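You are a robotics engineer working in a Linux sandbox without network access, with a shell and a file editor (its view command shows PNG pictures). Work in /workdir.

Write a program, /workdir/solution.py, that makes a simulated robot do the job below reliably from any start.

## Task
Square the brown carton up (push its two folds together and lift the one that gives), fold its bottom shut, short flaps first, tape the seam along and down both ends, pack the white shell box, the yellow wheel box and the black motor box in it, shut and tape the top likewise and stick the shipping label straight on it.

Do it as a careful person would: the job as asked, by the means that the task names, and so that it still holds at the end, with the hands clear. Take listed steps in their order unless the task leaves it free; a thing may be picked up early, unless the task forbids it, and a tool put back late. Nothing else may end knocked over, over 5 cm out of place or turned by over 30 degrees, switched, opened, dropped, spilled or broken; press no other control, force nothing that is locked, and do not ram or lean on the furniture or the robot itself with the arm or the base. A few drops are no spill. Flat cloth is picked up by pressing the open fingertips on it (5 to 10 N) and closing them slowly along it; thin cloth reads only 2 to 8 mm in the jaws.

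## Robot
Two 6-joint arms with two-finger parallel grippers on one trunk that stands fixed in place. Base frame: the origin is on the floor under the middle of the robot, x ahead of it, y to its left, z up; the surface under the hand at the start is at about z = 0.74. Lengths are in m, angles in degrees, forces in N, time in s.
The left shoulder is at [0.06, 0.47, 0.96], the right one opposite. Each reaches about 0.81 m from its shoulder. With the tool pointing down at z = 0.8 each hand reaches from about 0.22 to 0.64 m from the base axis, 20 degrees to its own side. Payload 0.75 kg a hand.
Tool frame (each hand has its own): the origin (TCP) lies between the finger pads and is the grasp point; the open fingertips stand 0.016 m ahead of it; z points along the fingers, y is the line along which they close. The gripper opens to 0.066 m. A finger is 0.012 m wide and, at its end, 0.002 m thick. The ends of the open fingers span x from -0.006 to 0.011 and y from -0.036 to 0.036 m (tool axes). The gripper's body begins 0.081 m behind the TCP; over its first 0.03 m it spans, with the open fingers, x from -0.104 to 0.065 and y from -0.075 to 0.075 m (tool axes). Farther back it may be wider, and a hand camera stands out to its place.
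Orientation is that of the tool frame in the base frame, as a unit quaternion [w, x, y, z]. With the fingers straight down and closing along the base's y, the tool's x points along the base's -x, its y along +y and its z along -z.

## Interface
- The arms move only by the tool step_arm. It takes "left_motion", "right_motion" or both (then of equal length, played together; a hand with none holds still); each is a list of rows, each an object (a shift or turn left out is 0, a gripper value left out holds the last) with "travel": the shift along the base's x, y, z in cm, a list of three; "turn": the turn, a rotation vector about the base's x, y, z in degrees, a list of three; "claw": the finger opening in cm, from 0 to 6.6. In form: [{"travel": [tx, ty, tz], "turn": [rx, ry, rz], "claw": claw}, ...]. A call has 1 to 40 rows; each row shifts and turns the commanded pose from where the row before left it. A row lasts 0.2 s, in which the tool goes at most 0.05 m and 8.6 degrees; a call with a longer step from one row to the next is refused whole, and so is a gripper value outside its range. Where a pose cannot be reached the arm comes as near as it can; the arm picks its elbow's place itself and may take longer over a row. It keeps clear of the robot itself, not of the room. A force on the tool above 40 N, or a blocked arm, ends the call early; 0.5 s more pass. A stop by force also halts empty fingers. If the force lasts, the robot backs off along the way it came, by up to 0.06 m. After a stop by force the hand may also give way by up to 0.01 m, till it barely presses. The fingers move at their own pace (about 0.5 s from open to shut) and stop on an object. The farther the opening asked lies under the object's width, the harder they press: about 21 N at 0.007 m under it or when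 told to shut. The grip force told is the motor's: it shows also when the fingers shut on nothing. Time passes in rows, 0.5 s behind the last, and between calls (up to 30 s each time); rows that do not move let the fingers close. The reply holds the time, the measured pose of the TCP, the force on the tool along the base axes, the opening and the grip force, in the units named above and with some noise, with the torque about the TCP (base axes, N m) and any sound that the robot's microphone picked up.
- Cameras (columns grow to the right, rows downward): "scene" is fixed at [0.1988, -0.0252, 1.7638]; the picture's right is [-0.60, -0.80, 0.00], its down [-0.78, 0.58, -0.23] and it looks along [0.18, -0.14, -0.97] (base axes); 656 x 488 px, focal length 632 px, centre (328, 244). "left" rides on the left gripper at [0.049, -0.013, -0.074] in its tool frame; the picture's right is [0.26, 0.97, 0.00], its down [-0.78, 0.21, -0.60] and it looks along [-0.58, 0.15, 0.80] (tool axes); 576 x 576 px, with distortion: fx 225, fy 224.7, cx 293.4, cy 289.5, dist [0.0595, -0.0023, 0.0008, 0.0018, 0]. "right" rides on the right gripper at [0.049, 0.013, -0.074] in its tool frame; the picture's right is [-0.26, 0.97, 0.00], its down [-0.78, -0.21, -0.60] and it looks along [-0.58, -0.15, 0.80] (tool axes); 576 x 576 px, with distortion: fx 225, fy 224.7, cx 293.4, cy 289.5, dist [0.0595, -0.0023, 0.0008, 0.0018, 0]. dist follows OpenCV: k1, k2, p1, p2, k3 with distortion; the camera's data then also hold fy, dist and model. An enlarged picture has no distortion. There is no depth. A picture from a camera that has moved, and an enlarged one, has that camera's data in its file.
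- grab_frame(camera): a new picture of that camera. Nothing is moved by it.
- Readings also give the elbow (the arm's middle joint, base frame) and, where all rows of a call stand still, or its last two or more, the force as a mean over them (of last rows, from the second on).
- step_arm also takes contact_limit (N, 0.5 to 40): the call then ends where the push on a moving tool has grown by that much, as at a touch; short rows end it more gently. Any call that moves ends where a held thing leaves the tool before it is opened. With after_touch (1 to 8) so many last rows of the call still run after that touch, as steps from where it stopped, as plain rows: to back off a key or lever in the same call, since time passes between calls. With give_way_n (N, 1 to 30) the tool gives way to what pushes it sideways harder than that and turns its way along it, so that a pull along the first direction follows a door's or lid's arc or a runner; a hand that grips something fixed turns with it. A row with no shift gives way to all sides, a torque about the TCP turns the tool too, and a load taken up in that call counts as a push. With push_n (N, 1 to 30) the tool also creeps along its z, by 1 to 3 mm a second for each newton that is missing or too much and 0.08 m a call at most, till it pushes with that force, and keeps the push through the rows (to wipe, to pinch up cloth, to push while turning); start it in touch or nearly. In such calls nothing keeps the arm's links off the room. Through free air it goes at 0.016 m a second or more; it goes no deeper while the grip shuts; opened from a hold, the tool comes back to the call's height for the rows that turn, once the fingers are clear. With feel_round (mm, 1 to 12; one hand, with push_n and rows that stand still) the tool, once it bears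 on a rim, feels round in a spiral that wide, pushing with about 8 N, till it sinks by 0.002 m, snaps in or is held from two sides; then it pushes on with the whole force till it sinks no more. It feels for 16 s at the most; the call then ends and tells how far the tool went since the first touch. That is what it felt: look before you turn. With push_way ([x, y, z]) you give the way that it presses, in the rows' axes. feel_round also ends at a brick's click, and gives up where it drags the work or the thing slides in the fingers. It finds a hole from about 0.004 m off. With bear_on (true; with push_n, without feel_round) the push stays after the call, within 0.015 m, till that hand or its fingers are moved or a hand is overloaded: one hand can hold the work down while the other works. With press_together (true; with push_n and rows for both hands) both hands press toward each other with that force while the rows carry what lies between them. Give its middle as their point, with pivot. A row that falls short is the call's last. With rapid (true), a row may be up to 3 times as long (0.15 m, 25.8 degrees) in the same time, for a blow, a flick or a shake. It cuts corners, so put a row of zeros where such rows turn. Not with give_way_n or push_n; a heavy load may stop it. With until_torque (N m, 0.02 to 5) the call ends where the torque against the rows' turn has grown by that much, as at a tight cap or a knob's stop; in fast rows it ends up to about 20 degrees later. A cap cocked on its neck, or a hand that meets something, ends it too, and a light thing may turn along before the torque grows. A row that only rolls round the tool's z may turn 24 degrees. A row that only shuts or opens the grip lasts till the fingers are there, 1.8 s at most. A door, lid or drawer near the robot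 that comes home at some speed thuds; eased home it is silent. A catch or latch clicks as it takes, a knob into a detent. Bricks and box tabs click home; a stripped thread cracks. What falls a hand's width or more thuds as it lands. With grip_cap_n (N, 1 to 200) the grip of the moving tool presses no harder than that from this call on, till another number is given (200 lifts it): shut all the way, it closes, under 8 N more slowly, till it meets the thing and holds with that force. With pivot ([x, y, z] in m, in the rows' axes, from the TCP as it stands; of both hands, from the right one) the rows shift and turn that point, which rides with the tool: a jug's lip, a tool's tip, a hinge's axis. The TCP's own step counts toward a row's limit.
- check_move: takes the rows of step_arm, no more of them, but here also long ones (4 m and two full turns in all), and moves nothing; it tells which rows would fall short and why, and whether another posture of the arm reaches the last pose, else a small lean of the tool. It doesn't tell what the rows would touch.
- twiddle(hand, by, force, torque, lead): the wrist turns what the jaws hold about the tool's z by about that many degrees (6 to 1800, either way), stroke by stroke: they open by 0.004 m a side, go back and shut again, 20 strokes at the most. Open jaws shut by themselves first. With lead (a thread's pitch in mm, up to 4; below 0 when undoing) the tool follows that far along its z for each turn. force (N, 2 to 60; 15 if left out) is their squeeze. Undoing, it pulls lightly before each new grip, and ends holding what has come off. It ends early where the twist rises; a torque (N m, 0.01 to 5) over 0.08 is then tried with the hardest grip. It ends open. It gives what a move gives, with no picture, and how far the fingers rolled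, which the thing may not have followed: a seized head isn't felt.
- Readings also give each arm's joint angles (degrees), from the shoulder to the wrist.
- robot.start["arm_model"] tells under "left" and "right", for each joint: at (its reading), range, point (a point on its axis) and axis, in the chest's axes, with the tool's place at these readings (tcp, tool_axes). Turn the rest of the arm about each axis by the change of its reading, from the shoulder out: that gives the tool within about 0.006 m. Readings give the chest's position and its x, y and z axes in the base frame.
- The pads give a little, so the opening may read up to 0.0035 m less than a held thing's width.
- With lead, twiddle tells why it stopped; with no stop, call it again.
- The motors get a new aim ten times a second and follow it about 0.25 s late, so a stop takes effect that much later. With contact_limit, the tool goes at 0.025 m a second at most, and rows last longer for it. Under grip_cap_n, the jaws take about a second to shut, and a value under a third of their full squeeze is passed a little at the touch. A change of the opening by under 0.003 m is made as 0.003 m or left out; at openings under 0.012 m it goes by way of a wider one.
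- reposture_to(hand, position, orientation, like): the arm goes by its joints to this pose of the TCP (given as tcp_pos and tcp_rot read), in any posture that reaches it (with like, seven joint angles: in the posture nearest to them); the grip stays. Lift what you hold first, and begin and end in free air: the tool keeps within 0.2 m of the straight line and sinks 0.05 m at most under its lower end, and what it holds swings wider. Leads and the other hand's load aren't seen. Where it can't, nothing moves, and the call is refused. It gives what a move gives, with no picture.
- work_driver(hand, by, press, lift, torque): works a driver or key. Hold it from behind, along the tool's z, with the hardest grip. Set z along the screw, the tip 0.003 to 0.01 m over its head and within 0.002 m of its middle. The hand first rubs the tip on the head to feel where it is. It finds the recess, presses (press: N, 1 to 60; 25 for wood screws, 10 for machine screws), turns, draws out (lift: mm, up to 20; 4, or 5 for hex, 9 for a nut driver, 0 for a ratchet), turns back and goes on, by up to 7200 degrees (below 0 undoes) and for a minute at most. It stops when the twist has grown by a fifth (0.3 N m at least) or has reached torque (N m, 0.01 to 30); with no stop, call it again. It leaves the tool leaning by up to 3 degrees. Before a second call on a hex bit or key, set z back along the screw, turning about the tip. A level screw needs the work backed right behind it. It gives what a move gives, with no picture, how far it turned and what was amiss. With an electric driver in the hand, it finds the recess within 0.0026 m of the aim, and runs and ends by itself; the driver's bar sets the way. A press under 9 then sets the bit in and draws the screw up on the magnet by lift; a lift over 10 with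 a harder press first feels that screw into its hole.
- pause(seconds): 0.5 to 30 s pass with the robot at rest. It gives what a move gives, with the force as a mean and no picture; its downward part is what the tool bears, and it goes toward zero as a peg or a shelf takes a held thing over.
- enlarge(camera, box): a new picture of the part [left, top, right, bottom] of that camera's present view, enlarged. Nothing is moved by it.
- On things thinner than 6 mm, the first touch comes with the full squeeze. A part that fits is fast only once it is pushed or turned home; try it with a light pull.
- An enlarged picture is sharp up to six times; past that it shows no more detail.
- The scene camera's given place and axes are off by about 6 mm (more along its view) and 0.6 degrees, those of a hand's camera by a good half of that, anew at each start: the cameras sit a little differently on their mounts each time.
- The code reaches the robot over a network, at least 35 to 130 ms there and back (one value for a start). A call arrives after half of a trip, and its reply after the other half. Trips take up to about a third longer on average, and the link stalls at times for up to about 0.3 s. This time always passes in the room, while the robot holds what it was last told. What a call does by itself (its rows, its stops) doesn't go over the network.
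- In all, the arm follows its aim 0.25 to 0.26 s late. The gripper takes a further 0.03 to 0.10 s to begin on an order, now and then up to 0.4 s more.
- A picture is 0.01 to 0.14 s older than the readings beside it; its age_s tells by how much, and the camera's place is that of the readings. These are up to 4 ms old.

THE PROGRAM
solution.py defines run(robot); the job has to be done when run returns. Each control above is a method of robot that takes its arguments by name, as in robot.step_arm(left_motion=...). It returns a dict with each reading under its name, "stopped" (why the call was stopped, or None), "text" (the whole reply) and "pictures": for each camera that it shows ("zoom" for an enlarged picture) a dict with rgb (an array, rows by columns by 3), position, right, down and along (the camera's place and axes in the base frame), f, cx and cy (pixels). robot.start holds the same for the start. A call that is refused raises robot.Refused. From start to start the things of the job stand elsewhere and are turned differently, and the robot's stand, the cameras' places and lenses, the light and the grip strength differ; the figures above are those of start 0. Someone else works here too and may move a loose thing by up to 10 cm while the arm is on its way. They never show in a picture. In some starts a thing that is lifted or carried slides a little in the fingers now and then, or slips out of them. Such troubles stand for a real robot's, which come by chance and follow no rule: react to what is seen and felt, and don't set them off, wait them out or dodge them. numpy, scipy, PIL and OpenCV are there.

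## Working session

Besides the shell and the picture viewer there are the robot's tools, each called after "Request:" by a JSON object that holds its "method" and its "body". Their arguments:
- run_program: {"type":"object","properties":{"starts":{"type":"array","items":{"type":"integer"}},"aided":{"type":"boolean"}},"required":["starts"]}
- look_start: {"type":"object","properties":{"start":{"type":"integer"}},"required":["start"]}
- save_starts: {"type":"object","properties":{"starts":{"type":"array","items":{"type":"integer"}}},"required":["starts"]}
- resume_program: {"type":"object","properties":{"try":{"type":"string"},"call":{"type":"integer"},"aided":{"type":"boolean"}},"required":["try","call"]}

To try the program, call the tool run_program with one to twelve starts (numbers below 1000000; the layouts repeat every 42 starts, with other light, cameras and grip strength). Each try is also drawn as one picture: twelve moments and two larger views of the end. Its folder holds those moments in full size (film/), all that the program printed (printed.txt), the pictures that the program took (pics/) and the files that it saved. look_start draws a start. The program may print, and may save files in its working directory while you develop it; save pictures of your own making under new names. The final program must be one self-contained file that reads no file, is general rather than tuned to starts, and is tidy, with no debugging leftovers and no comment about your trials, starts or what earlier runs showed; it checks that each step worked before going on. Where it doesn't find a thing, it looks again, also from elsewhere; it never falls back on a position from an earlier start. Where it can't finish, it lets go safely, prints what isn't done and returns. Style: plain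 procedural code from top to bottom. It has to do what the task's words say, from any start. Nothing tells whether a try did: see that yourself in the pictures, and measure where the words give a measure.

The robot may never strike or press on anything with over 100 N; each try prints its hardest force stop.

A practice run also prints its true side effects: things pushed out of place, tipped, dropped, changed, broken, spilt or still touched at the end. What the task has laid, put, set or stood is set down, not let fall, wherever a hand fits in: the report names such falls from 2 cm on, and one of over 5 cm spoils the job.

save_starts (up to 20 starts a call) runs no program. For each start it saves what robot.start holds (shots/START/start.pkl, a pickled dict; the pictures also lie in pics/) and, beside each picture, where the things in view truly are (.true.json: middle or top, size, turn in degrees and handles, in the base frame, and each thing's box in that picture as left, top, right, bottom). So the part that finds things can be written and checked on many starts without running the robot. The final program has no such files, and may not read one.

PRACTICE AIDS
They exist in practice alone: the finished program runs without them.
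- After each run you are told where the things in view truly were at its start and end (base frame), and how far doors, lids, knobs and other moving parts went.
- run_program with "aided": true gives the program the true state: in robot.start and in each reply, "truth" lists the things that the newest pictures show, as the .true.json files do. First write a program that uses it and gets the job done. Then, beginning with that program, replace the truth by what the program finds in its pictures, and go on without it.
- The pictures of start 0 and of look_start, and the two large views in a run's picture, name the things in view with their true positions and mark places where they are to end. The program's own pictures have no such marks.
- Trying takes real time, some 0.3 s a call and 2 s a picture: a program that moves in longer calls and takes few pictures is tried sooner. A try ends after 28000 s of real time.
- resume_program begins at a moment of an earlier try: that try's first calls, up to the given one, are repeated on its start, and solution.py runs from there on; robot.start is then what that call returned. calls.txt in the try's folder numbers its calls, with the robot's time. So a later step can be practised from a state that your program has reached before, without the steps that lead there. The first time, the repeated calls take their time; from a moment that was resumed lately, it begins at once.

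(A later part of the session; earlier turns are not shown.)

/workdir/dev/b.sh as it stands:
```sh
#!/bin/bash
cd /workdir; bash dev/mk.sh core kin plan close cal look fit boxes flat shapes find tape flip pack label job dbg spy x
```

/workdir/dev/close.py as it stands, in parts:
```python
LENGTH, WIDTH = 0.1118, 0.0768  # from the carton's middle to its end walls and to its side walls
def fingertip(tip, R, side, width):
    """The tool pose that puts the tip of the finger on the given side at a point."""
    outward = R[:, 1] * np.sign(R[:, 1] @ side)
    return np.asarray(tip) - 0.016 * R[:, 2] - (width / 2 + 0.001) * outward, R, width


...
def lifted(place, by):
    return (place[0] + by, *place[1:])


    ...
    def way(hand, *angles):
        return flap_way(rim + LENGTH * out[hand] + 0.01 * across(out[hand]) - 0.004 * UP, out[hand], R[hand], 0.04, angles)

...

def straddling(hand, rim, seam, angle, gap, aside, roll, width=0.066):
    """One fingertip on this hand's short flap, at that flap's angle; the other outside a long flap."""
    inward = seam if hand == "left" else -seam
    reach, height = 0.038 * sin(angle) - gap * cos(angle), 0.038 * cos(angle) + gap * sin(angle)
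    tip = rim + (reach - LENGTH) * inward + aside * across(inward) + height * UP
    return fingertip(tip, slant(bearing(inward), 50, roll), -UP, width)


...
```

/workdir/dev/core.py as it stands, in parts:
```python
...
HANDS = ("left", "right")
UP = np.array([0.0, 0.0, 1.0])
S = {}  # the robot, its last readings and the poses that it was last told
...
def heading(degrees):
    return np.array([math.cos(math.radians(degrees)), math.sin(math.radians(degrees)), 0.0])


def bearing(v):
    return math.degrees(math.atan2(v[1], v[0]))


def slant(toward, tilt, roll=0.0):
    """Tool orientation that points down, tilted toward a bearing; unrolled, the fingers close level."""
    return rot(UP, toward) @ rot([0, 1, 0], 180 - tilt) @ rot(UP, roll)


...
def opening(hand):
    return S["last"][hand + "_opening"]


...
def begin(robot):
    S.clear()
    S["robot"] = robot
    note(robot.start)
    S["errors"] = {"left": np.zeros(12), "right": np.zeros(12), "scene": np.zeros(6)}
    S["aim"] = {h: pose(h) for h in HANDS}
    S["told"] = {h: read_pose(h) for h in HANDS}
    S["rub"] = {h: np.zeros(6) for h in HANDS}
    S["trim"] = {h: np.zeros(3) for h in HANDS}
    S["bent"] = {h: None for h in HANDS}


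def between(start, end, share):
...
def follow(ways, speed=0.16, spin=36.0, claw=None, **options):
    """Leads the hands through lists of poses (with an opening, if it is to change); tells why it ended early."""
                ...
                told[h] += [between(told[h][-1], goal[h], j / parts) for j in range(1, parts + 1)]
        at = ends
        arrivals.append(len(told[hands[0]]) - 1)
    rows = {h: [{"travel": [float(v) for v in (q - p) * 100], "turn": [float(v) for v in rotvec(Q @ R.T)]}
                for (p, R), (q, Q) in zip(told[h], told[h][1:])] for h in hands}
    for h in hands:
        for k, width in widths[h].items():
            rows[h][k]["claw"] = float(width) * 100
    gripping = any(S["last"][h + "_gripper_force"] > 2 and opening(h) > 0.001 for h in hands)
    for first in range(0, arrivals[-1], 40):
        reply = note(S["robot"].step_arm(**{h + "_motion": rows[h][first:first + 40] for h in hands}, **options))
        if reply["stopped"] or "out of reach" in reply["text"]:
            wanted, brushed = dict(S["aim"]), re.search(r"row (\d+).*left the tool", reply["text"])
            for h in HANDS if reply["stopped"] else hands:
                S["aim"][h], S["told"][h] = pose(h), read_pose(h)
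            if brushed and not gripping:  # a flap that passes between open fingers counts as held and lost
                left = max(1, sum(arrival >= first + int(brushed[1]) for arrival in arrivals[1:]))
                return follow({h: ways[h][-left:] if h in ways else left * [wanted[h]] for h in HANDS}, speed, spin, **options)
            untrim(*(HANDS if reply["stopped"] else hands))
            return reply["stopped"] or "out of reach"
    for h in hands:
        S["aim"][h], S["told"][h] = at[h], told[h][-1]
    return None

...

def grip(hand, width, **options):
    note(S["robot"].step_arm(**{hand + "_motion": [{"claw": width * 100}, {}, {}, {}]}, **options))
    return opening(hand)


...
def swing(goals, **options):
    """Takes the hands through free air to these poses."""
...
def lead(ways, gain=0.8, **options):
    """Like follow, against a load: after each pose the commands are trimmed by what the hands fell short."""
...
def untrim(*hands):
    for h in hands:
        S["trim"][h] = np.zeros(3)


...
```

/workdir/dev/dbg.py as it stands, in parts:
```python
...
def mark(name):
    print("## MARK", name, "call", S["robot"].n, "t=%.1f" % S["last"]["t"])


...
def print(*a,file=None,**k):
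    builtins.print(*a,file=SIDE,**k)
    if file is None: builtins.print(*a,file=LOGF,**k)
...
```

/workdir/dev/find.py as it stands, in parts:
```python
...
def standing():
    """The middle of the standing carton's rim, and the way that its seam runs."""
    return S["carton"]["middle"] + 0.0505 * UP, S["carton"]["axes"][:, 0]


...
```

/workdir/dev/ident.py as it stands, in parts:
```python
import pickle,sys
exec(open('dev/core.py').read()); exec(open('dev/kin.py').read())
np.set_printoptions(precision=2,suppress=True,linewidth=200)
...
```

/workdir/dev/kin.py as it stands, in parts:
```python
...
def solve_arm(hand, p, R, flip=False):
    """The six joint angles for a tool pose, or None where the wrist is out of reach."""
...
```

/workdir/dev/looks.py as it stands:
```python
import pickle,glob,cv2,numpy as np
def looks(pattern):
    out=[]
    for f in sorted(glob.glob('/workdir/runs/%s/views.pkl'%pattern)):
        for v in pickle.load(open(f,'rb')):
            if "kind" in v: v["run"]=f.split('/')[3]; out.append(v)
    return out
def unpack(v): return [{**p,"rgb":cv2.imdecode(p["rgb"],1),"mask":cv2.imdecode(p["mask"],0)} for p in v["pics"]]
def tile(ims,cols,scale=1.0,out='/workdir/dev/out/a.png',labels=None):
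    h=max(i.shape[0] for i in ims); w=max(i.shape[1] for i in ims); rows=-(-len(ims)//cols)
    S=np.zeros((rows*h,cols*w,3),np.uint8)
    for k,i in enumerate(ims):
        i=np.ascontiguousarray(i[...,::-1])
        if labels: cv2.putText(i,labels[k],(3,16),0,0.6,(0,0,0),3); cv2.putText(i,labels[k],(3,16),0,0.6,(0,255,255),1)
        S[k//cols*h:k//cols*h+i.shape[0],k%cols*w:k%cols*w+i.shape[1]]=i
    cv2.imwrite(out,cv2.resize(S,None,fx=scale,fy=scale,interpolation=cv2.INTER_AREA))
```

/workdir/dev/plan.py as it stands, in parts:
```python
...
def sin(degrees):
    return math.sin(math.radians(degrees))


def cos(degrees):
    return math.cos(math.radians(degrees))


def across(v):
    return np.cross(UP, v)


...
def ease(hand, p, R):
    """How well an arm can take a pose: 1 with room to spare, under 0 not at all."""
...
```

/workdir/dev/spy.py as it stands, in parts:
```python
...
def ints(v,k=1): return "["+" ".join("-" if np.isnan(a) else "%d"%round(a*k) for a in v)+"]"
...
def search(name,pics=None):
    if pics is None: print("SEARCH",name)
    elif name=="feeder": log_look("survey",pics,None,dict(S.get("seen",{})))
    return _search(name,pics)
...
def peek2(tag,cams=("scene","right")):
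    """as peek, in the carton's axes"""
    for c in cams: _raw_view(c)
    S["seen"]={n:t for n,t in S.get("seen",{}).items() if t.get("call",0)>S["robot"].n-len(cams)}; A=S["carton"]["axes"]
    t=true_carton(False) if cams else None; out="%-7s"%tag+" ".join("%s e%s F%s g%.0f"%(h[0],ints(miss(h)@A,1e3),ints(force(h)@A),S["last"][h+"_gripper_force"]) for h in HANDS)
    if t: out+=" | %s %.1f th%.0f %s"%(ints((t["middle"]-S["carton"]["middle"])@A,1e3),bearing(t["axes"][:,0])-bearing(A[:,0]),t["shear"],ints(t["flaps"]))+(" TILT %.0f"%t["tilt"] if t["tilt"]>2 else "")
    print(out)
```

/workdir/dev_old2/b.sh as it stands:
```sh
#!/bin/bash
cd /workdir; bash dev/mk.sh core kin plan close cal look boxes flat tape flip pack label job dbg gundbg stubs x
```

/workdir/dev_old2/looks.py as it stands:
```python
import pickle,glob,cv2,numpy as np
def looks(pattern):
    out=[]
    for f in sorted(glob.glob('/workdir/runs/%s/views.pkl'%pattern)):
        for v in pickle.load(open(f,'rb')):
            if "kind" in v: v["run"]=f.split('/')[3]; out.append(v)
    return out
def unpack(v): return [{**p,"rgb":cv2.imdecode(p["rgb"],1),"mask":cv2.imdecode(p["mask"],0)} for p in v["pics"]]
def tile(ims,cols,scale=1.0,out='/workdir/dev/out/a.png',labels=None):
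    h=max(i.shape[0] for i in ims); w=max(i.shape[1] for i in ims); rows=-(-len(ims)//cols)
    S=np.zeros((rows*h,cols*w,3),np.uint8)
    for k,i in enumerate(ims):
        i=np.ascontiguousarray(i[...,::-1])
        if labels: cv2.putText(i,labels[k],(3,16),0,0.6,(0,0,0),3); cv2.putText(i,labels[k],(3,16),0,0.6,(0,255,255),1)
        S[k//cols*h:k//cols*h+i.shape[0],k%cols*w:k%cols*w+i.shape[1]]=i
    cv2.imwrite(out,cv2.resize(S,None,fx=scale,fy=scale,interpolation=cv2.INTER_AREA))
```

```bash
cd /workdir && cat dev/fit.py dev/dbg.py | head -330; cat dev/mk.sh
```

```text
TURNS = 12  # directions in which edges are told apart
CUBE_EDGES = np.array([(i, i | bit) for i in range(8) for bit in (1, 2, 4) if not i & bit])
PLAIN = 51  # of 255: what a place without an edge scores on the whole
DICE = np.random.default_rng(0)


def corners(thing):
    return thing["centre"] + block(*[(-half, half) for half in thing["size"] / 2]) @ thing["axes"].T


def wired(solids, behind=()):
    """A shape: the edges of these solids, and the bodies that may hide them."""
    bodies = np.array([corners(thing) for thing in solids])
    return bodies[:, CUBE_EDGES].reshape(-1, 2, 3), np.array([*bodies, *behind])


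def hidden(eye, points, bodies):
    sides = bodies[:, [1, 2, 4]] - bodies[:, :1]
    inverse, margin = np.linalg.inv(sides), 0.0004 / np.linalg.norm(sides, axis=2)
    start = np.einsum("ni,nij->nj", eye - bodies[:, 0], inverse)
    way = np.float32(inverse.transpose(2, 0, 1)) @ np.float32(points - eye).T + 1e-9
    one, two = [np.float32(face - start).T[..., None] / way for face in (margin, 1 - margin)]
    enter, leave = np.minimum(one, two).max(0), np.maximum(one, two).min(0)
    return ((enter < np.minimum(leave, 1)) & (leave > 0)).any(0)


def edge_maps(pic):
    """How much each pixel looks like a straight edge, for each direction: sharp, and blurred in two steps."""
    if "edges" not in pic:
        light = np.log(pic["rgb"].astype(np.float32) + 15) @ np.complex64([0.3 + 0.8j, 0.5 + 0.4j, 0.2 - 1.2j])
        waves = fft.fft2(np.pad(light, 12, "edge"))
        v, u = np.meshgrid(*[np.float32(2 * np.pi * fft.fftfreq(n)) for n in waves.shape], indexing="ij", sparse=True)
        steps = []
        for angle in np.arange(TURNS) * 180 / TURNS:
            along, aside = u * cos(angle) + v * sin(angle), v * cos(angle) - u * sin(angle)
            kernel = aside * np.exp(-0.5 * np.minimum((3.2 * along) ** 2 + (0.85 * aside) ** 2, 30))
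            steps.append(np.abs(fft.ifft2(waves * kernel))[12:-12, 12:-12])
        around = np.sqrt(cv2.GaussianBlur(sum(step ** 2 for step in steps) / TURNS, (0, 0), 2.5) + 0.004 ** 2)
        free = cv2.erode(pic["mask"], np.ones((5, 5), np.uint8)) > 0
        sharp = np.vstack([np.uint8(np.where(free, np.minimum(85 * step / around, 255), PLAIN)) for step in steps])
        pic["edges"] = [sharp] + [cv2.GaussianBlur(sharp, (0, 0), blur) for blur in (1.2, 2.5)]
    return pic["edges"]


def traced(shape, x, spread, pic):
    """Pixels along the shape's visible edges, how they move with its numbers, and where their direction's map begins."""
    edges, bodies = shape(x)
    lengths = np.linalg.norm(np.diff(project(pic, edges), axis=1)[:, 0], axis=1)
    counts = np.where(np.linalg.norm(edges[:, 1] - edges[:, 0], axis=1) > 0.00355, np.minimum(lengths / 5 + 1, 60), 0).astype(int)
    which = np.repeat(np.arange(len(edges)), counts)
    share = ((np.arange(len(which)) - (np.cumsum(counts) - counts)[which] + 0.5) / counts[which])[:, None]

    def points(edges, onward=0.0):
        return edges[which, 0] + (share + onward) * (edges[which, 1] - edges[which, 0])

    pixels, (height, width) = project(pic, points(edges)), pic["mask"].shape
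    seen = ((pixels > 2) & (pixels < [width - 2, height - 2])).all(1)
    seen[seen] = pic["mask"][tuple(pixels[seen, ::-1].astype(int).T)] > 0
    seen[seen] = ~hidden(pic["position"], points(edges)[seen], bodies)
    which, share, pixels = which[seen], share[seen], pixels[seen]
    slopes = np.zeros((len(spread), *pixels.shape))
    for k, step in enumerate(np.diag(spread)):
        slopes[k] = (project(pic, points(shape(x + 0.1 * step)[0])) - pixels) / 0.1
    du, dv = (project(pic, points(edges, 0.01)) - pixels).T
    return pixels - 0.5, slopes, np.round(np.arctan2(dv, du) / np.pi * TURNS) % TURNS * height


def agreement(trace, pic, blur, steps):
    """For each step in the shape's numbers: how much of an edge there is at the traced pixels in all."""
    pixels, slopes, first_row = trace
    if not len(pixels):
        return np.zeros(len(steps))
    u, v = [np.float32(pixels[:, k]) + np.float32(steps) @ np.float32(slopes[..., k]) for k in (0, 1)]
    v = np.float32(first_row) + np.clip(v, 0, len(pic["mask"]) - 1)
    found = cv2.remap(edge_maps(pic)[blur], u, v, cv2.INTER_LINEAR, borderValue=PLAIN)
    return (found.sum(1, dtype=float) - PLAIN * len(pixels)) / 255


def fit(shape, guess, spread, pics):
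    """The numbers, near the guess, with which a shape's edges match the pictures best; and how well they do, up to 1."""
    guess, spread = np.array(guess, float), np.array(spread, float)
    x = guess
    for scale, blur in ((1, 2), (0.4, 1), (0.15, 0)):
        traces = [traced(shape, x, spread, pic) for pic in pics]
        count = sum(len(trace[0]) for trace in traces) + 20

        def worth(steps):
            found = sum(agreement(trace, pic, blur, steps) for trace, pic in zip(traces, pics))
            return found / count - 0.002 * np.sum((steps + (x - guess) / spread) ** 2, axis=1)

        steps = DICE.normal(size=(1500 if scale == 1 else 200, len(x))) * scale
        steps[0] = 0
        for shrink in 0.6 ** np.arange(1, 9):
            best = steps[np.argsort(-worth(steps))[:20]]
            mixed = DICE.choice(best[:8], 200) + 0.6 * (DICE.choice(best, 200) - DICE.choice(best, 200))
            jumps = DICE.normal(size=mixed.shape) * scale * np.where(DICE.random(mixed.shape) < 0.7 / len(x), 1, 0.2 * shrink)
            steps = np.vstack([best, mixed + jumps])
        quality, x = worth(best[:1])[0], x + best[0] * spread
    return x, quality


def match(shape, x, pics, blur=0):
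    """How much of an edge the pictures show along a shape's visible edges, and at how many pixels it was looked for."""
    traces = [traced(shape, x, [], pic) for pic in pics]
    return sum(agreement(trace, pic, blur, np.zeros((1, 0)))[0] for trace, pic in zip(traces, pics)), sum(len(t[0]) for t in traces)


def plan_view(pics, centre, span):
    """The pictures laid over each other, as seen from far above; what lies at the centre's height is sharp."""
    size = np.round(np.array(span) / 0.001).astype(int)
    plan = {"position": centre + 100 * UP, "right": heading(0), "down": heading(-90), "along": -UP, "f": 100 / 0.002,
            "cx": size[0] / 2, "cy": size[1] / 2}
    points = on_level(plan, np.stack(np.meshgrid(*map(np.arange, size)), -1) + 0.5, centre[2])
    total, weights = 0, 0.001
    for pic in pics:
        pixels, offset = np.float32(project(pic, points) - 0.5), pic["position"] - points
        free = cv2.erode(cv2.remap(pic["mask"], pixels, None, cv2.INTER_NEAREST), np.ones((9, 9), np.uint8))
        weight = cv2.blur(free, (9, 9)) * np.sqrt(pic["f"]) * np.maximum(offset[..., 2], 0) ** 2 / np.linalg.norm(offset, axis=-1) ** 3
        total, weights = total + weight[..., None] * cv2.remap(pic["rgb"], pixels, None, cv2.INTER_LINEAR), weights + weight
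    return {**plan, "rgb": total / weights[..., None], "mask": np.uint8(weights > 500)}


def candidates(shape, centre, span, yaws, pics):
    """The likeliest places and bearings of a shape within this span of the centre."""
    points = shape([*centre, 0])[0].reshape(-1, 3)
    margin = np.linalg.norm((points - centre)[:, :2], axis=1).max()
    plan = plan_view(pics, level(centre, points[:, 2].max() - 0.002), np.add(span, margin))
    steps = np.array(list(itertools.product(*[np.arange(-half, half, 0.004) for half in span])))
    scores = []
    for yaw in yaws:
        pixels, slopes, rows = traced(lambda xy: shape([*xy, centre[2], yaw]), centre[:2], [1, 1], plan)
        lengthwise = rows == round(-yaw / 180 * TURNS) % TURNS * len(plan["mask"])
        means = [agreement((pixels[part], slopes[:, part], rows[part]), plan, 1, steps) / (part.sum() + 1) for part in (lengthwise, ~lengthwise)]
        scores.append(np.minimum(*means) + 0.25 * sum(means))
    scores = np.array(scores)
    best, found = scores.max(0), []
    for _ in range(5):
        k = best.argmax()
        found.append([*(centre[:2] + steps[k]), centre[2], yaws[scores[:, k].argmax()]])
        best[np.linalg.norm(steps - steps[k], axis=1) < 0.015] = -1
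    return found

np.set_printoptions(precision=3, suppress=True, linewidth=200)
CAM_IN_TOOL = {"left": (np.array([0.049, -0.013, -0.074]), np.array([[0.26, 0.97, 0], [-0.78, 0.21, -0.6], [-0.58, 0.15, 0.8]])),
               "right": (np.array([0.049, 0.013, -0.074]), np.array([[-0.26, 0.97, 0], [-0.78, -0.21, -0.6], [-0.58, -0.15, 0.8]]))}


def dbg_cam(camera):
    if camera == "scene":
        if "scene_cam" not in S:
            pics = S["robot"].start.get("pictures", {})
            S["scene_cam"] = pics["scene"] if "scene" in pics else picture("scene")
        return S["scene_cam"], (656, 488)
    p, R = pose(camera)
    c, A = CAM_IN_TOOL[camera]
    return dict(position=p + R @ c, right=R @ A[0], down=R @ A[1], along=R @ A[2], f=225., cx=293., cy=289., dist=[.0595, -.0023, 0, 0, 0]), (576, 576)


def zoom_at(camera, point, size):
    pic, (w, h) = dbg_cam(camera)
    c = project(pic, point)
    half = size / 2 * pic["f"] / np.dot(np.asarray(point) - pic["position"], pic["along"])
    hx, hy = min(half * w / h, w / 2), min(half, h / 2)
    c = np.clip(c, [hx, hy], [w - hx, h - hy])
    box = [int(c[0] - hx), int(c[1] - hy), int(c[0] + hx), int(c[1] + hy)]
    return note(S["robot"].enlarge(camera=camera, box=box))["pictures"]["zoom"]


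SHIFT=np.array([-0.005,0,0])
def T(name):
    for t in S.get("truth", []):
        if t["name"] == name:
            t=dict(t)
            for k in ("centre","handles","pivot"):
                if k in t: t[k]=np.array(t[k])+SHIFT
            S.setdefault("seen", {})[name] = t
            return t
    return S.get("seen", {}).get(name)


def show(tag="", hands=HANDS):
    out = "%-14s t=%.1f" % (tag, S["last"]["t"])
    for h in hands:
        p, R = pose(h)
        a, A = S["aim"][h]
        out += " | %s p=%s e=%s r=%s F=%s o=%.4f" % (h[0], p, np.round((p - a) * 1000).astype(int), np.round(rotvec(R @ A.T), 1), np.round(force(h), 1), opening(h))
    print(out, S["last"]["stopped"] or "")


def carton_state(tag=""):
    out = []
    for t in S.get("truth", []):
        n = t["name"]
        if n == "brown carton":
            out.insert(0, "c=%s yaw=%s tilt=%s" % (t["centre"], t["yaw"], t["tilt"]))
        elif n.startswith("brown carton") and "now" in t:
            w = n.split()[2:]
            out.append("%s=%.1f" % ("".join(x[0] for x in w[:2]) if w[1] != "wall" else w[0][0] + "W", t["now"]))
    print("   ", tag, " ".join(out[:1] + sorted(out[1:])))


def sd(x): return math.sin(math.radians(x))
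def cd(x): return math.cos(math.radians(x))
def P(name): return np.array(T("brown carton " + name)["centre"])
def A_(name):
    t = T("brown carton " + name)
    return t["now"] if t else None


import pickle, glob, copy, os, sys
LOG = []


class Counted:
    def __init__(self, robot):
        self._r = robot
        self.start = robot.start
        self.Refused = robot.Refused
        self.n = 0

    def snap(self):
        if "last" in S and "aim" in S:
            keep = {k: v for k, v in S.items() if k not in ("robot", "last", "truth", "scene_cam", "seen")}
            LOG.append((self.n, S["last"]["t"], np.r_[S["last"]["left_tcp_pos"], S["last"]["right_tcp_pos"]], pickle.dumps(keep)))

    def __getattr__(self, name):
        f = getattr(self._r, name)
        def call(**kw):
            self.snap()
            r = f(**kw)
            self.n += 1
            text = r.get("text", "") if isinstance(r, dict) else str(r)
            open("texts.txt", "a").write("--- %d %s\n%s\n" % (self.n, name, text))
            if name not in ("grab_frame", "enlarge", "check_move"):
                odd = [l for l in text.splitlines() if not l.startswith(("t:", "left_", "right_", "chest", "truth", "stops so", "left joints", "right joints"))]
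                if odd:
                    print("  !! call", self.n, " / ".join(odd)[:220])
            return r
        return call


def mark(name):
    print("## MARK", name, "call", S["robot"].n, "t=%.1f" % S["last"]["t"])


def run(robot):
    r = Counted(robot)
    begin(r)
    t = robot.start["t"]
    if t > 0.5:
        here = np.r_[robot.start["left_tcp_pos"], robot.start["right_tcp_pos"]]
        best = None
        for f in glob.glob("/workdir/runs/*/aims.pkl"):
            for n, tt, pp, keep in pickle.load(open(f, "rb")):
                d = abs(tt - t) + 100 * np.linalg.norm(pp - here)
                if best is None or d < best[0] - 1e-9 or (d < best[0] + 1e-9 and f == best[3]):
                    best = (d, n, keep, f)
        if best and best[0] < 1.0:
            old = pickle.loads(best[2])
            if "told" not in old:
                old["told"] = old.pop("aim")
            S.update(old)
            for t in S.get("things",{}).values():
                if "axes" not in t: t["axes"]=rot(UP,t["yaw"])
            if "errors" not in old:
                S["errors"]=pickle.load(open("/workdir/dev/out/cal31.pkl","rb"))[1]
                for h in HANDS:
                    q=solve_arm(h,*S["aim"][h],flipped(h)); S["aim"][h]=arm_pose(h,q+S["errors"][h][6:])
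                    if S["bent"][h] is not None: S["bent"][h]=S["bent"][h]+S["errors"][h][6:]
            r.n = globals().get("RESUME", best[1])
            print("restored", best[3][14:17], "call", best[1])
        else:
            print("no saved aim")
    try:
        body()
    except Exception:
        import traceback; print(traceback.format_exc())
    finally:
        r.snap()
        pickle.dump(LOG, open("aims.pkl", "wb")); pickle.dump(VIEWS, open("views.pkl", "wb"))
        print("## END call", r.n)
        open("log.txt","w").write(LOGF.getvalue()); open("side.txt","w").write(SIDE.getvalue())
        builtins.print("\n".join(LOGF.getvalue().splitlines()[-globals().get("TAIL",3):]))


def tube():
    """Standing carton from the truth: middle of the footprint, long-wall direction a, b, wall angle."""
    c = T("brown carton")
    a = rot(UP, c["yaw"])[:, 0]
    b = np.cross(UP, a)
    th = 90.0
    for t in S["truth"]:
        if t["name"].endswith(" wall") and "now" in t:
            th = 180 - t["now"] if "back" in t["name"] else t["now"]
    m = np.array(c["centre"]) + 0.0018 * b + 0.075 * (a * cd(th) + b * sd(th))
    m[2] = 0.0
    return m, a, b, th


def st(t,hands=HANDS):
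    print("%-9s"%t," ".join("%s e=%s F=%s"%(h[0],(miss(h)*1000).round().astype(int),force(h).round().astype(int)) for h in hands),end="")
    c=T("brown carton")
    if c is None: print(); return
    out=["c=%.3f,%.3f,%.3f y=%.0f t=%.0f"%(*c["centre"],c["yaw"],c["tilt"])]
    for n in FLAPS_SHOWN:
        f=T("brown carton "+n)
        if f and "now" in f and any(t["name"]==f["name"] for t in S["truth"]): out.append("%s=%.0f"%("".join(w[0] for w in n.split()[:2]),f["now"]))
    print(" |"," ".join(out))
FLAPS_SHOWN=["left wall","left bottom flap","right bottom flap","front bottom flap","back bottom flap"]

def see(name):
    for cam in ("scene","right","left",None):
        if any(t["name"]==name for t in S.get("truth",[])): return True
        if cam: raw_view(cam)
    return False

VIEWS=[]
_raw_view=raw_view
def log_look(kind,pics,guess,true,**more):
    pics=[{**p,"rgb":cv2.imencode(".png",p["rgb"])[1],"mask":cv2.imencode(".png",p["mask"])[1]} for p in pics]
    VIEWS.append(copy.deepcopy(dict(kind=kind,call=S["robot"].n,step=S.get("step"),pics=pics,guess=guess,true=true,truth=S.get("truth"),things=S.get("things"),carton=S.get("carton"),
        poses={h:(*pose(h),opening(h)) for h in HANDS},**more)))
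import builtins,io
SIDE=io.StringIO()
def print(*a,file=None,**k):
    builtins.print(*a,file=SIDE,**k)
    if file is None: builtins.print(*a,file=LOGF,**k)
LOGF=io.StringIO()
#!/bin/bash
# usage: mk.sh parts...   -> solution.py
cd /workdir; out=solution.py; : > $out
for p in "$@"; do cat dev/$p.py >> $out; echo >> $out; done
python3 -c "import ast;ast.parse(open('/workdir/solution.py').read())"
```

```bash
cd /workdir && cat runs/103_start29/log.txt; ls runs/103_start29 runs/103_start29/pics | head -50; cat dev/sheet.py; cat dev/lg.sh; cat dev/x_close.py
```

```text
restored 102 call 138
38     l e[-1 0 -1] F[-9 4 -2] g0 r e[0 1 0] F[-3 -7 -2] g0
48     l e[-2 1 0] F[-7 2 0] g0 r e[0 0 0] F[-3 -8 -3] g0
58     l e[-1 1 -1] F[-8 3 -2] g0 r e[-1 0 1] F[-3 -8 -2] g0
68     l e[-1 1 0] F[-10 4 -1] g0 r e[0 -1 0] F[-4 -8 -3] g0
77     l e[-1 2 1] F[-8 5 -3] g0 r e[0 -1 0] F[-4 -8 -2] g0
85     l e[0 0 0] F[-1 1 2] g0 r e[0 0 -1] F[-4 -8 -2] g0
86     l e[0 1 -4] F[5 -3 2] g0 r e[-2 0 1] F[-3 -7 -1] g0
38     l e[0 -1 0] F[-8 4 3] g0 r e[1 1 -1] F[-2 -8 1] g0 | [-2 4 0] 0.7 th89 [97 94 6 6]
48     l e[0 4 -2] F[-9 5 3] g1 r e[2 -1 -2] F[-3 -9 1] g0 | [-2 4 0] 1.3 th87 [99 98 10 11]
58     l e[1 10 -3] F[-10 9 2] g0 r e[3 -3 -2] F[-2 -13 1] g0 | [-2 5 -1] 1.0 th87 [99 98 15 18]
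68     l e[1 15 -3] F[-12 11 2] g0 r e[6 -5 -2] F[1 -16 0] g0 | [0 9 0] 3.3 th87 [98 97 22 20]
77     l e[2 18 -2] F[-11 11 -1] g0 r e[7 -5 0] F[1 -14 -1] g0 | [3 8 0] 8.2 th87 [92 92 25 29]
85     l e[5 24 0] F[-7 13 0] g4 r e[0 -4 0] F[-4 -17 -2] g3 | [1 10 1] 4.1 th87 [91 92 33 40]
86     l e[6 22 1] F[5 6 2] g8 r e[-2 -5 1] F[-4 -14 0] g8 | [1 11 2] 3.3 th88 [91 92 37 43]
## END call 176
runs/103_start29:
aims.pkl
calls.txt
film
film.png
log.txt
pics
printed.txt
side.txt
solution.py
texts.txt
views.pkl

runs/103_start29/pics:
165_right.json
165_right.png
185_scene.json
185_scene.png
186_right.json
186_right.png
188_scene.json
188_scene.png
189_right.json
189_right.png
191_scene.json
191_scene.png
192_right.json
192_right.png
194_scene.json
194_scene.png
195_right.json
195_right.png
197_scene.json
197_scene.png
198_right.json
198_right.png
200_scene.json
200_scene.png
201_right.json
201_right.png
203_scene.json
203_scene.png
204_right.json
204_right.png
import sys, cv2, numpy as np
def sheet(paths, out, cols=3, scale=1.0, labels=None):
    ims=[cv2.imread(p) if isinstance(p,str) else p for p in paths]
    ims=[cv2.resize(i,None,fx=scale,fy=scale,interpolation=cv2.INTER_AREA if scale<1 else cv2.INTER_CUBIC) for i in ims]
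    h=max(i.shape[0] for i in ims); w=max(i.shape[1] for i in ims)
    rows=(len(ims)+cols-1)//cols
    S=np.zeros((rows*h,cols*w,3),np.uint8)
    for k,i in enumerate(ims):
        r,c=divmod(k,cols)
        S[r*h:r*h+i.shape[0],c*w:c*w+i.shape[1]]=i
        lab=labels[k] if labels else (paths[k][-28:] if isinstance(paths[k],str) else str(k))
        cv2.putText(S,lab,(c*w+4,r*h+16),0,0.5,(0,0,0),3);cv2.putText(S,lab,(c*w+4,r*h+16),0,0.5,(0,255,255),1)
    cv2.imwrite(out,S)
if __name__=='__main__':
    sheet(sys.argv[4:],sys.argv[1],int(sys.argv[2]),float(sys.argv[3]))
#!/bin/bash
# lg.sh run from-pattern [to-pattern]
for d in /workdir/runs/$1; do echo "== $(basename $d)"; sed -n "/$2/,/${3:-## END}/p" $d/log.txt | grep -v "heard: rip$" | sed 's/; the commanded pose.*//; s/approached as far as the arm can: //; s/(the readings are.*//; s/(1 is at the shoulder)//' | cut -c1-150; done
RESUME=173
def closing(z):
    rim,X=find_carton(z)
    crease_short_flaps(rim,X); rim,X=find_carton(z); mark("creased")
    print(catch_short_flaps(rim,X)); find_carton(z)
    for h in ("right","left"):
        draw_out(h,rim,X); rim,X=find_carton(z); print(fold_long_flap(h,rim,X))
    untrim("right"); shift("right",0.07*UP-0.04*across(X)); mark("shut")
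def getgun():
    g=S["things"]["gun"]["centre"]; u=heading(7); h=g-0.094*u-0.018*across(u)
    p,R=gun_hold(h,u); travel({"right":(p+0.12*UP,R,0.05)},1.05); h,u=find_gun(); S["gun_home"]=h,u
    print(take_gun(h,u)); see_gun(); mark("gun")
def taping(z):
    rim,X=find_carton(z); S["frame"]=rim,X
    lay_tape(rim,X); mark("taped"); find_carton(z); h,u=S["gun_home"]
    return_gun(h,u); print(h,find_gun()); mark("returned")
    swing({"left":(rim-0.2*X+0.04*across(X)+0.04*UP,slant(bearing(X)-15,50),0.066),"right":(rim+0.14*X-0.13*across(X)+0.05*UP,slant(bearing(X)+130,45),0.066)}); picture("left"); picture("right"); zoom_at("scene",rim,0.35)
def body():
    taping(0.917)
```

```bash
cd /workdir && cd runs/103_start29/pics && python3 /workdir/dev/sheet.py /workdir/dev/out/a.png 4 0.6 185_scene.png 194_scene.png 197_scene.png 203_scene.png 186_right.png 195_right.png 198_right.png 204_right.png
```

```text
(no output)
```

View /workdir/dev/out/a.png

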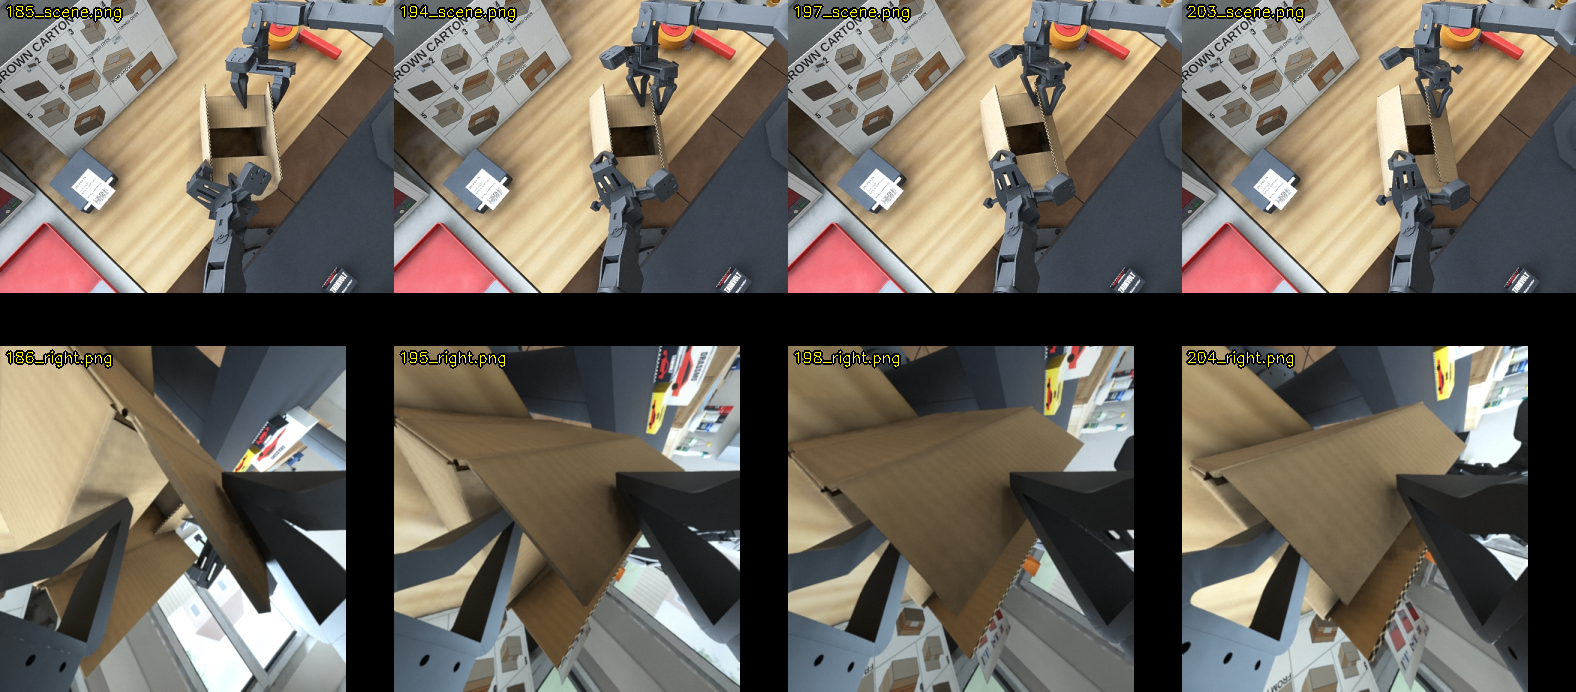

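```bash
cd /workdir && cat dev/pt.py && cat > /tmp/a.py <<'E'
exec(open('/workdir/dev/pt.py').read())
def strad(hand, rim, seam, angle, gap, aside, roll, width=0.066, side=1, flip=0):
    inward = seam if hand == "left" else -seam
    reach, height = 0.038 * sin(angle) - gap * cos(angle), 0.038 * cos(angle) + gap * sin(angle)
    tip = rim + (reach - LENGTH) * inward + side*aside * across(inward) + height * UP
    return fingertip(tip, slant(bearing(inward), 50, side*roll+flip), -UP, width)
for z in (0.917,0.841):
  for (x,y,yaw) in ((0.37,-0.14,-45),(0.345,-0.167,-52),(0.39,-0.12,-38)):
    rim=np.array([x,y,z]); seam=heading(yaw)
    for hand in HANDS:
        for side in (1,-1):
            for flip in (0,180):
                out=[]
                for roll in (15,50,80):
                    p,R,w=strad(hand,rim,seam,90,0,0.024,roll,side=side,flip=flip); q=solve_arm(hand,p,R)
                    out.append("%.1f/%s"%(ease(hand,p,R),ints(q[3:]) if q is not None else None))
                if (x==0.37): print(z,x,hand,side,flip,*out)
E
python3 /tmp/a.py
```

```text
import sys,time,pickle; sys.path.insert(0,'/workdir/dev')
exec("".join(open('/workdir/dev/%s.py'%p).read() for p in "core kin plan close cal look fit boxes flat shapes find tape flip pack label".split()))
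from looks import *
np.set_printoptions(precision=3,suppress=True,linewidth=200)
def draw(pic,shape,x,up=2,colour=(0,255,0)):
    im=cv2.resize(pic["rgb"],None,fx=up,fy=up,interpolation=cv2.INTER_CUBIC)
    px=traced(shape,np.array(x,float),np.ones(len(x))*1e-3,pic)[0]+0.5
    for u,v in px: cv2.circle(im,(int(round((u*up-0.5)*16)),int(round((v*up-0.5)*16))),12,colour,-1,cv2.LINE_AA,4)
    return im
def numbers(c): return np.r_[c["middle"]-c["axes"][2,1]*0.075*sin(c["shear"])*UP,bearing(c["axes"][:,0]),c["shear"],np.nan_to_num(c["flaps"])]Traceback (most recent call last):
  File "/tmp/a.py", line 16, in <module>
    out.append("%.1f/%s"%(ease(hand,p,R),ints(q[3:]) if q is not None else None))
                                         ^^^^
NameError: name 'ints' is not defined. Did you mean: 'int'?
```

```bash
cd /workdir && echo '
def ints(v,k=1): return "["+" ".join("-" if np.isnan(a) else "%d"%round(a*k) for a in v)+"]"' >> dev/pt.py && python3 /tmp/a.py
```

```text
0.917 0.37 left 1 0 0.6/[-50 20 47] 0.8/[-44 23 6] 0.9/[-43 26 -25]
0.917 0.37 left 1 180 0.6/[-50 20 -133] -0.3/[-44 23 -174] 0.9/[-43 26 155]
0.917 0.37 left -1 0 1.0/[-49 33 82] 1.0/[-46 34 112] 1.0/[-44 33 139]
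0.917 0.37 left -1 180 1.0/[-49 33 -98] 1.0/[-46 34 -68] 1.0/[-44 33 -41]
0.917 0.37 right 1 0 1.0/[42 92 -114] 1.0/[43 92 -76] 1.0/[44 93 -44]
0.917 0.37 right 1 180 1.0/[42 92 66] 1.0/[43 92 104] 1.0/[44 93 136]
0.917 0.37 right -1 0 0.8/[46 100 -129] 0.4/[46 99 -164] 0.4/[45 97 164]
0.917 0.37 right -1 180 0.8/[46 100 51] 1.0/[46 99 16] 1.0/[45 97 -16]
0.841 0.37 left 1 0 0.2/[-82 16 81] 0.3/[-70 17 33] 0.5/[-64 19 -2]
0.841 0.37 left 1 180 0.2/[-82 16 -99] 0.3/[-70 17 -147] -0.6/[-64 19 178]
0.841 0.37 left -1 0 1.0/[-64 27 99] 1.0/[-60 27 128] 0.9/[-59 26 156]
0.841 0.37 left -1 180 1.0/[-64 27 -81] 1.0/[-60 27 -52] 0.9/[-59 26 -24]
0.841 0.37 right 1 0 1.0/[42 84 -122] 1.0/[43 84 -84] 1.0/[44 85 -51]
0.841 0.37 right 1 180 1.0/[42 84 58] 1.0/[43 84 96] 1.0/[44 85 129]
0.841 0.37 right -1 0 0.8/[45 93 -136] -0.1/[45 91 -172] 0.9/[45 90 156]
0.841 0.37 right -1 180 0.8/[45 93 44] 1.0/[45 91 8] 1.0/[45 90 -24]
```

```bash
cd /workdir && grep -h "left the tool" runs/*/texts.txt | sed 's/[0-9]\+/N/g' | sort | uniq -c | head; grep -h -B3 -A22 "left the tool" runs/101_start10/texts.txt | cut -c1-220 | head -40
```

```text
      4 stopped in row N (left hand): the held thing left the tool; the commanded pose is now the measured one
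      7 stopped in row N (right hand): the held thing left the tool; the commanded pose is now the measured one
right joints allow a turn about the tool's z of: [210.0, -130.0]
chest position: [-0.0002, 0.0, 0.9601]
chest axes: [[1.0, 0.0, 0.0001], [0.0, 1.0, 0.0], [-0.0001, 0.0, 1.0]]
stopped in row 1 (left hand): the held thing left the tool; the commanded pose is now the measured one
--- 166 grab_frame
taken
```

```bash
cd /workdir && cp -r dev dev_old3 && python3 - <<'E'
import re
def sub(f,a,b,n=1):
    s=open(f).read(); assert s.count(a)>=1,(f,a); open(f,'w').write(s.replace(a,b) if n==0 else s.replace(a,b,n))
sub('dev/core.py','''    gripping = any(S["last"][h + "_gripper_force"] > 2 and opening(h) > 0.001 for h in hands)\n''','''            S["gripping"][h] = False\n''')
sub('dev/core.py','''re.search(r"row (\\d+).*left the tool", reply["text"])''','''re.search(r"row (\\d+) .(\\w+) hand.*left the tool", reply["text"])''')
sub('dev/core.py','if brushed and not gripping:','if brushed and not S["gripping"][brushed[2]]:')
sub('dev/core.py','''def grip(hand, width, **options):\n''','''def grip(hand, width, **options):\n    S["gripping"][hand] = width == 0\n''')
sub('dev/core.py','''    S["bent"] = {h: None for h in HANDS}\n''','''    S["bent"] = {h: None for h in HANDS}\n    S["gripping"] = {h: False for h in HANDS}\n''')
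sub('dev/close.py','''    """One fingertip on this hand's short flap, at that flap's angle; the other outside a long flap."""
    inward = seam if hand == "left" else -seam
''','''    """One fingertip on this hand's short flap, at that flap's angle; the other outside the near long flap."""
    inward, roll = (seam, -roll) if hand == "left" else (-seam, roll)
''')
sub('dev/close.py','inward + aside * across(inward) + height * UP','inward - aside * across(seam) + height * UP')
E
cat > dev/x.py <<'E'
RESUME=138; TAIL=30
def body():
    S["step"]="shut"; rim,seam=standing()
    def ways(*stages):
        return {hand: [straddling(hand, rim, seam, *stage) for stage in stages] for hand in HANDS}
    untrim(*HANDS)
    swing({hand: lifted(way[0], 0.03 * UP) for hand, way in ways((50, 0.06, 0.037, 15)).items()})
    follow(ways((50, 0.03, 0.037, 15), (50, 0.008, 0.025, 15), (65, 0, 0.024, 18)), speed=0.1)
    lead(ways((80, 0, 0.024, 22), (90, 0, 0.024, 30), (90, 0, 0.024, 38)),gain=0.8*UP, speed=0.08)
    peek2("38")
    for roll in (48,58,68,77,85):
        lead(ways((90, 0, 0.024, roll)),gain=0.8*UP, speed=0.05, spin=25); peek2(str(roll))
    mark("rolled")
E
bash dev/b.sh
```

```text
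(no output)
```

Request:
{"method": "resume_program", "body": {"try": "101_start29", "call": 138, "aided": true}}

```text
start 29: the program ran to its end; ended at 297 s after 24 calls; force stops 0; side effects: parcel left bottom is still touched; parcel back bottom is still touched; parcel right bottom is still touched; sold shell is still touched; sold wheels is still touched; sold motor is still touched; picture: runs/104_start29/film.png
truly, at the start (base frame, m): brown carton middle [0.477, -0.157, 0.742], turned -87.0 degrees; white shell box middle [0.557, 0.024, 0.774], turned 0.0 degrees; brown carton inside top [0.433, -0.159, 0.818], turned -87.0 degrees; yellow wheel box middle [0.453, 0.149, 0.755], turned 3.0 degrees; black motor box middle [0.334, 0.099, 0.758], turned -61.0 degrees; shipping label middle [0.576, 0.149, 0.815], turned -87.0 degrees; brown carton front bottom flap middle [0.389, -0.161, 0.742], turned to 0.0 degrees (shut 90.0, open 0.0); brown carton back bottom flap middle [0.395, -0.311, 0.751], turned to 0.0 degrees (shut 90.0, open 0.0); brown carton left bottom flap middle [0.391, -0.126, 0.748], turned to 0.0 degrees (shut 90.0, open 0.0); brown carton back wall middle [0.484, -0.307, 0.751], turned to 178.0 degrees (shut 90.0, open 0.0); brown carton left wall middle [0.476, -0.122, 0.748], turned to 2.0 degrees (shut 90.0, open 0.0); brown carton front top flap middle [0.566, -0.153, 0.742], turned to 0.0 degrees (shut 90.0, open 0.0); brown carton back top flap middle [0.573, -0.303, 0.751], turned to 0.0 degrees (shut 90.0, open 0.0); brown carton left top flap middle [0.561, -0.118, 0.748], turned to 0.0 degrees (shut 90.0, open 0.0); label feeder middle [0.614, 0.151, 0.777], turned -87.0 degrees; red tape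 gun middle [0.489, -0.549, 0.769], turned 7.0 degrees
truly, at the end (base frame, m): brown carton middle [0.454, -0.079, 0.866], turned 135.0 degrees; white shell box middle [-0.083, 0.002, 0.867], turned -90.0 degrees; brown carton inside top [0.401, -0.134, 0.911], turned 135.0 degrees; yellow wheel box middle [0.006, 0.045, 0.848], turned -90.0 degrees; black motor box middle [0.006, -0.062, 0.851], turned -90.0 degrees; shipping label middle [0.576, 0.149, 0.815], turned -87.0 degrees; brown carton back bottom flap middle [0.352, -0.173, 0.952], turned to 23.0 degrees (shut 90.0, open 0.0); brown carton right bottom flap middle [0.345, -0.081, 0.911], turned to 94.0 degrees (shut 90.0, open 0.0); brown carton left bottom flap middle [0.452, -0.182, 0.913], turned to 90.3 degrees (shut 90.0, open 0.0); brown carton back wall middle [0.342, -0.184, 0.867], turned to 92.6 degrees (shut 90.0, open 0.0); brown carton right wall middle [0.319, -0.053, 0.866], turned to 87.4 degrees (shut 90.0, open 0.0); brown carton left wall middle [0.478, -0.21, 0.866], turned to 87.4 degrees (shut 90.0, open 0.0); brown carton front bottom flap middle [0.454, -0.079, 0.955], turned to 0.6 degrees (shut 90.0, open 0.0); brown carton right top flap middle [0.319, -0.053, 0.781], turned to 0.0 degrees (shut 90.0, open 0.0); brown carton back top flap middle [0.342, -0.184, 0.778], turned to -0.6 degrees (shut 90.0, open 0.0); brown carton left top flap middle [0.478, -0.21, 0.782], turned to -0.0 degrees (shut 90.0, open 0.0)
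truly, parts that move: brown carton front bottom flap turns from 90 (shut) to 0 (open) degrees: 0 at the start, 0 to 0.6 on the way, 0.6 at the end; brown carton back bottom flap turns from 90 (shut) to 0 (open) degrees: 0 at the start, -7 to 23 on the way, 23 at the end; brown carton left bottom flap turns from 90 (shut) to 0 (open) degrees: 0 at the start, 0 to 97.5 on the way, 90.3 at the end; brown carton back wall turns from 90 (shut) to 0 (open) degrees: 178 at the start, 89.4 to 178 on the way, 92.6 at the end; brown carton left wall turns from 90 (shut) to 0 (open) degrees: 2 at the start, 2 to 90.6 on the way, 87.4 at the end; brown carton front top flap turns from 90 (shut) to 0 (open) degrees: 0 at the start, 0 to 1.6 on the way, 1.6 at the end; brown carton back top flap turns from 90 (shut) to 0 (open) degrees: 0 at the start, -0.7 to 0 on the way, -0.6 at the end; brown carton left top flap turns from 90 (shut) to 0 (open) degrees: 0 at the start, 0 to 0 on the way, -0 at the end
restored 103 call 138
38     l e[2 -1 2] F[-4 1 4] g0 r e[0 1 -1] F[-1 -5 2] g0 | [-1 4 -1] -0.0 th90 [97 93 1 6]
48     l e[1 -2 -2] F[-6 2 4] g0 r e[0 0 0] F[-2 -7 1] g0 | [-1 6 -1] 0.3 th90 [95 98 1 12]
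58     l e[1 -3 -4] F[-3 0 0] g0 r e[0 0 -1] F[-2 -9 2] g0 | [-1 11 -1] 0.8 th89 [95 99 1 15]
68     l e[0 -4 -3] F[8 -6 0] g0 r e[0 0 0] F[-3 -7 2] g0 | [-1 19 -1] 0.9 th88 [92 96 1 17]
77     l e[0 -3 -3] F[9 -7 2] g0 r e[-1 0 0] F[-2 -7 1] g0 | [-1 27 -1] 0.6 th88 [90 94 1 18]
85     l e[0 -3 -4] F[7 -5 1] g0 r e[0 0 0] F[-3 -7 1] g0 | [-1 31 -1] 1.0 th87 [90 94 1 23]
## MARK rolled call 162 t=297.1
## END call 162
```

```bash
cd /workdir && python3 - <<'E'
def sub(f,a,b,n=1):
    s=open(f).read(); assert s.count(a)>=1,(f,a); open(f,'w').write(s.replace(a,b) if n==0 else s.replace(a,b,n))
s=open('dev_old3/close.py').read()
s=s.replace('''def straddling(hand, rim, seam, angle, gap, aside, roll, width=0.066):''','''def straddling(hand, rim, seam, angle, gap, aside, roll, width=0.066):''')
s=s.replace('''    reach, height = 0.038 * sin(angle) - gap * cos(angle), 0.038 * cos(angle) + gap * sin(angle)
''','''    radius = np.interp(angle, [65, 90], [0.036, 0.024])
    reach, height = radius * sin(angle) - gap * cos(angle), radius * cos(angle) + gap * sin(angle)
''')
open('dev/close.py','w').write(s)
E
cat > dev/x.py <<'E'
RESUME=138; TAIL=30
def body():
    S["step"]="shut"; rim,seam=standing()
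    def ways(*stages):
        return {hand: [straddling(hand, rim, seam, *stage) for stage in stages] for hand in HANDS}
    untrim(*HANDS)
    swing({hand: lifted(way[0], 0.03 * UP) for hand, way in ways((50, 0.06, 0.037, 15)).items()})
    follow(ways((50, 0.03, 0.037, 15), (50, 0.008, 0.025, 15), (65, 0, 0.024, 18)), speed=0.1)
    lead(ways((80, 0, 0.024, 22), (90, 0, 0.024, 30), (90, 0, 0.024, 38)),gain=0.8*UP, speed=0.08)
    peek2("38")
    for roll in ((48,),(58,),(68,),(77,),(85,),(86,0.058),(86,0.05)):
        lead(ways((90, 0, 0.024, *roll)),gain=np.array([0.3,0.3,0.8]), speed=0.05, spin=25); peek2(str(roll[0]))
    mark("rolled")
E
bash dev/b.sh
```

```text
(no output)
```

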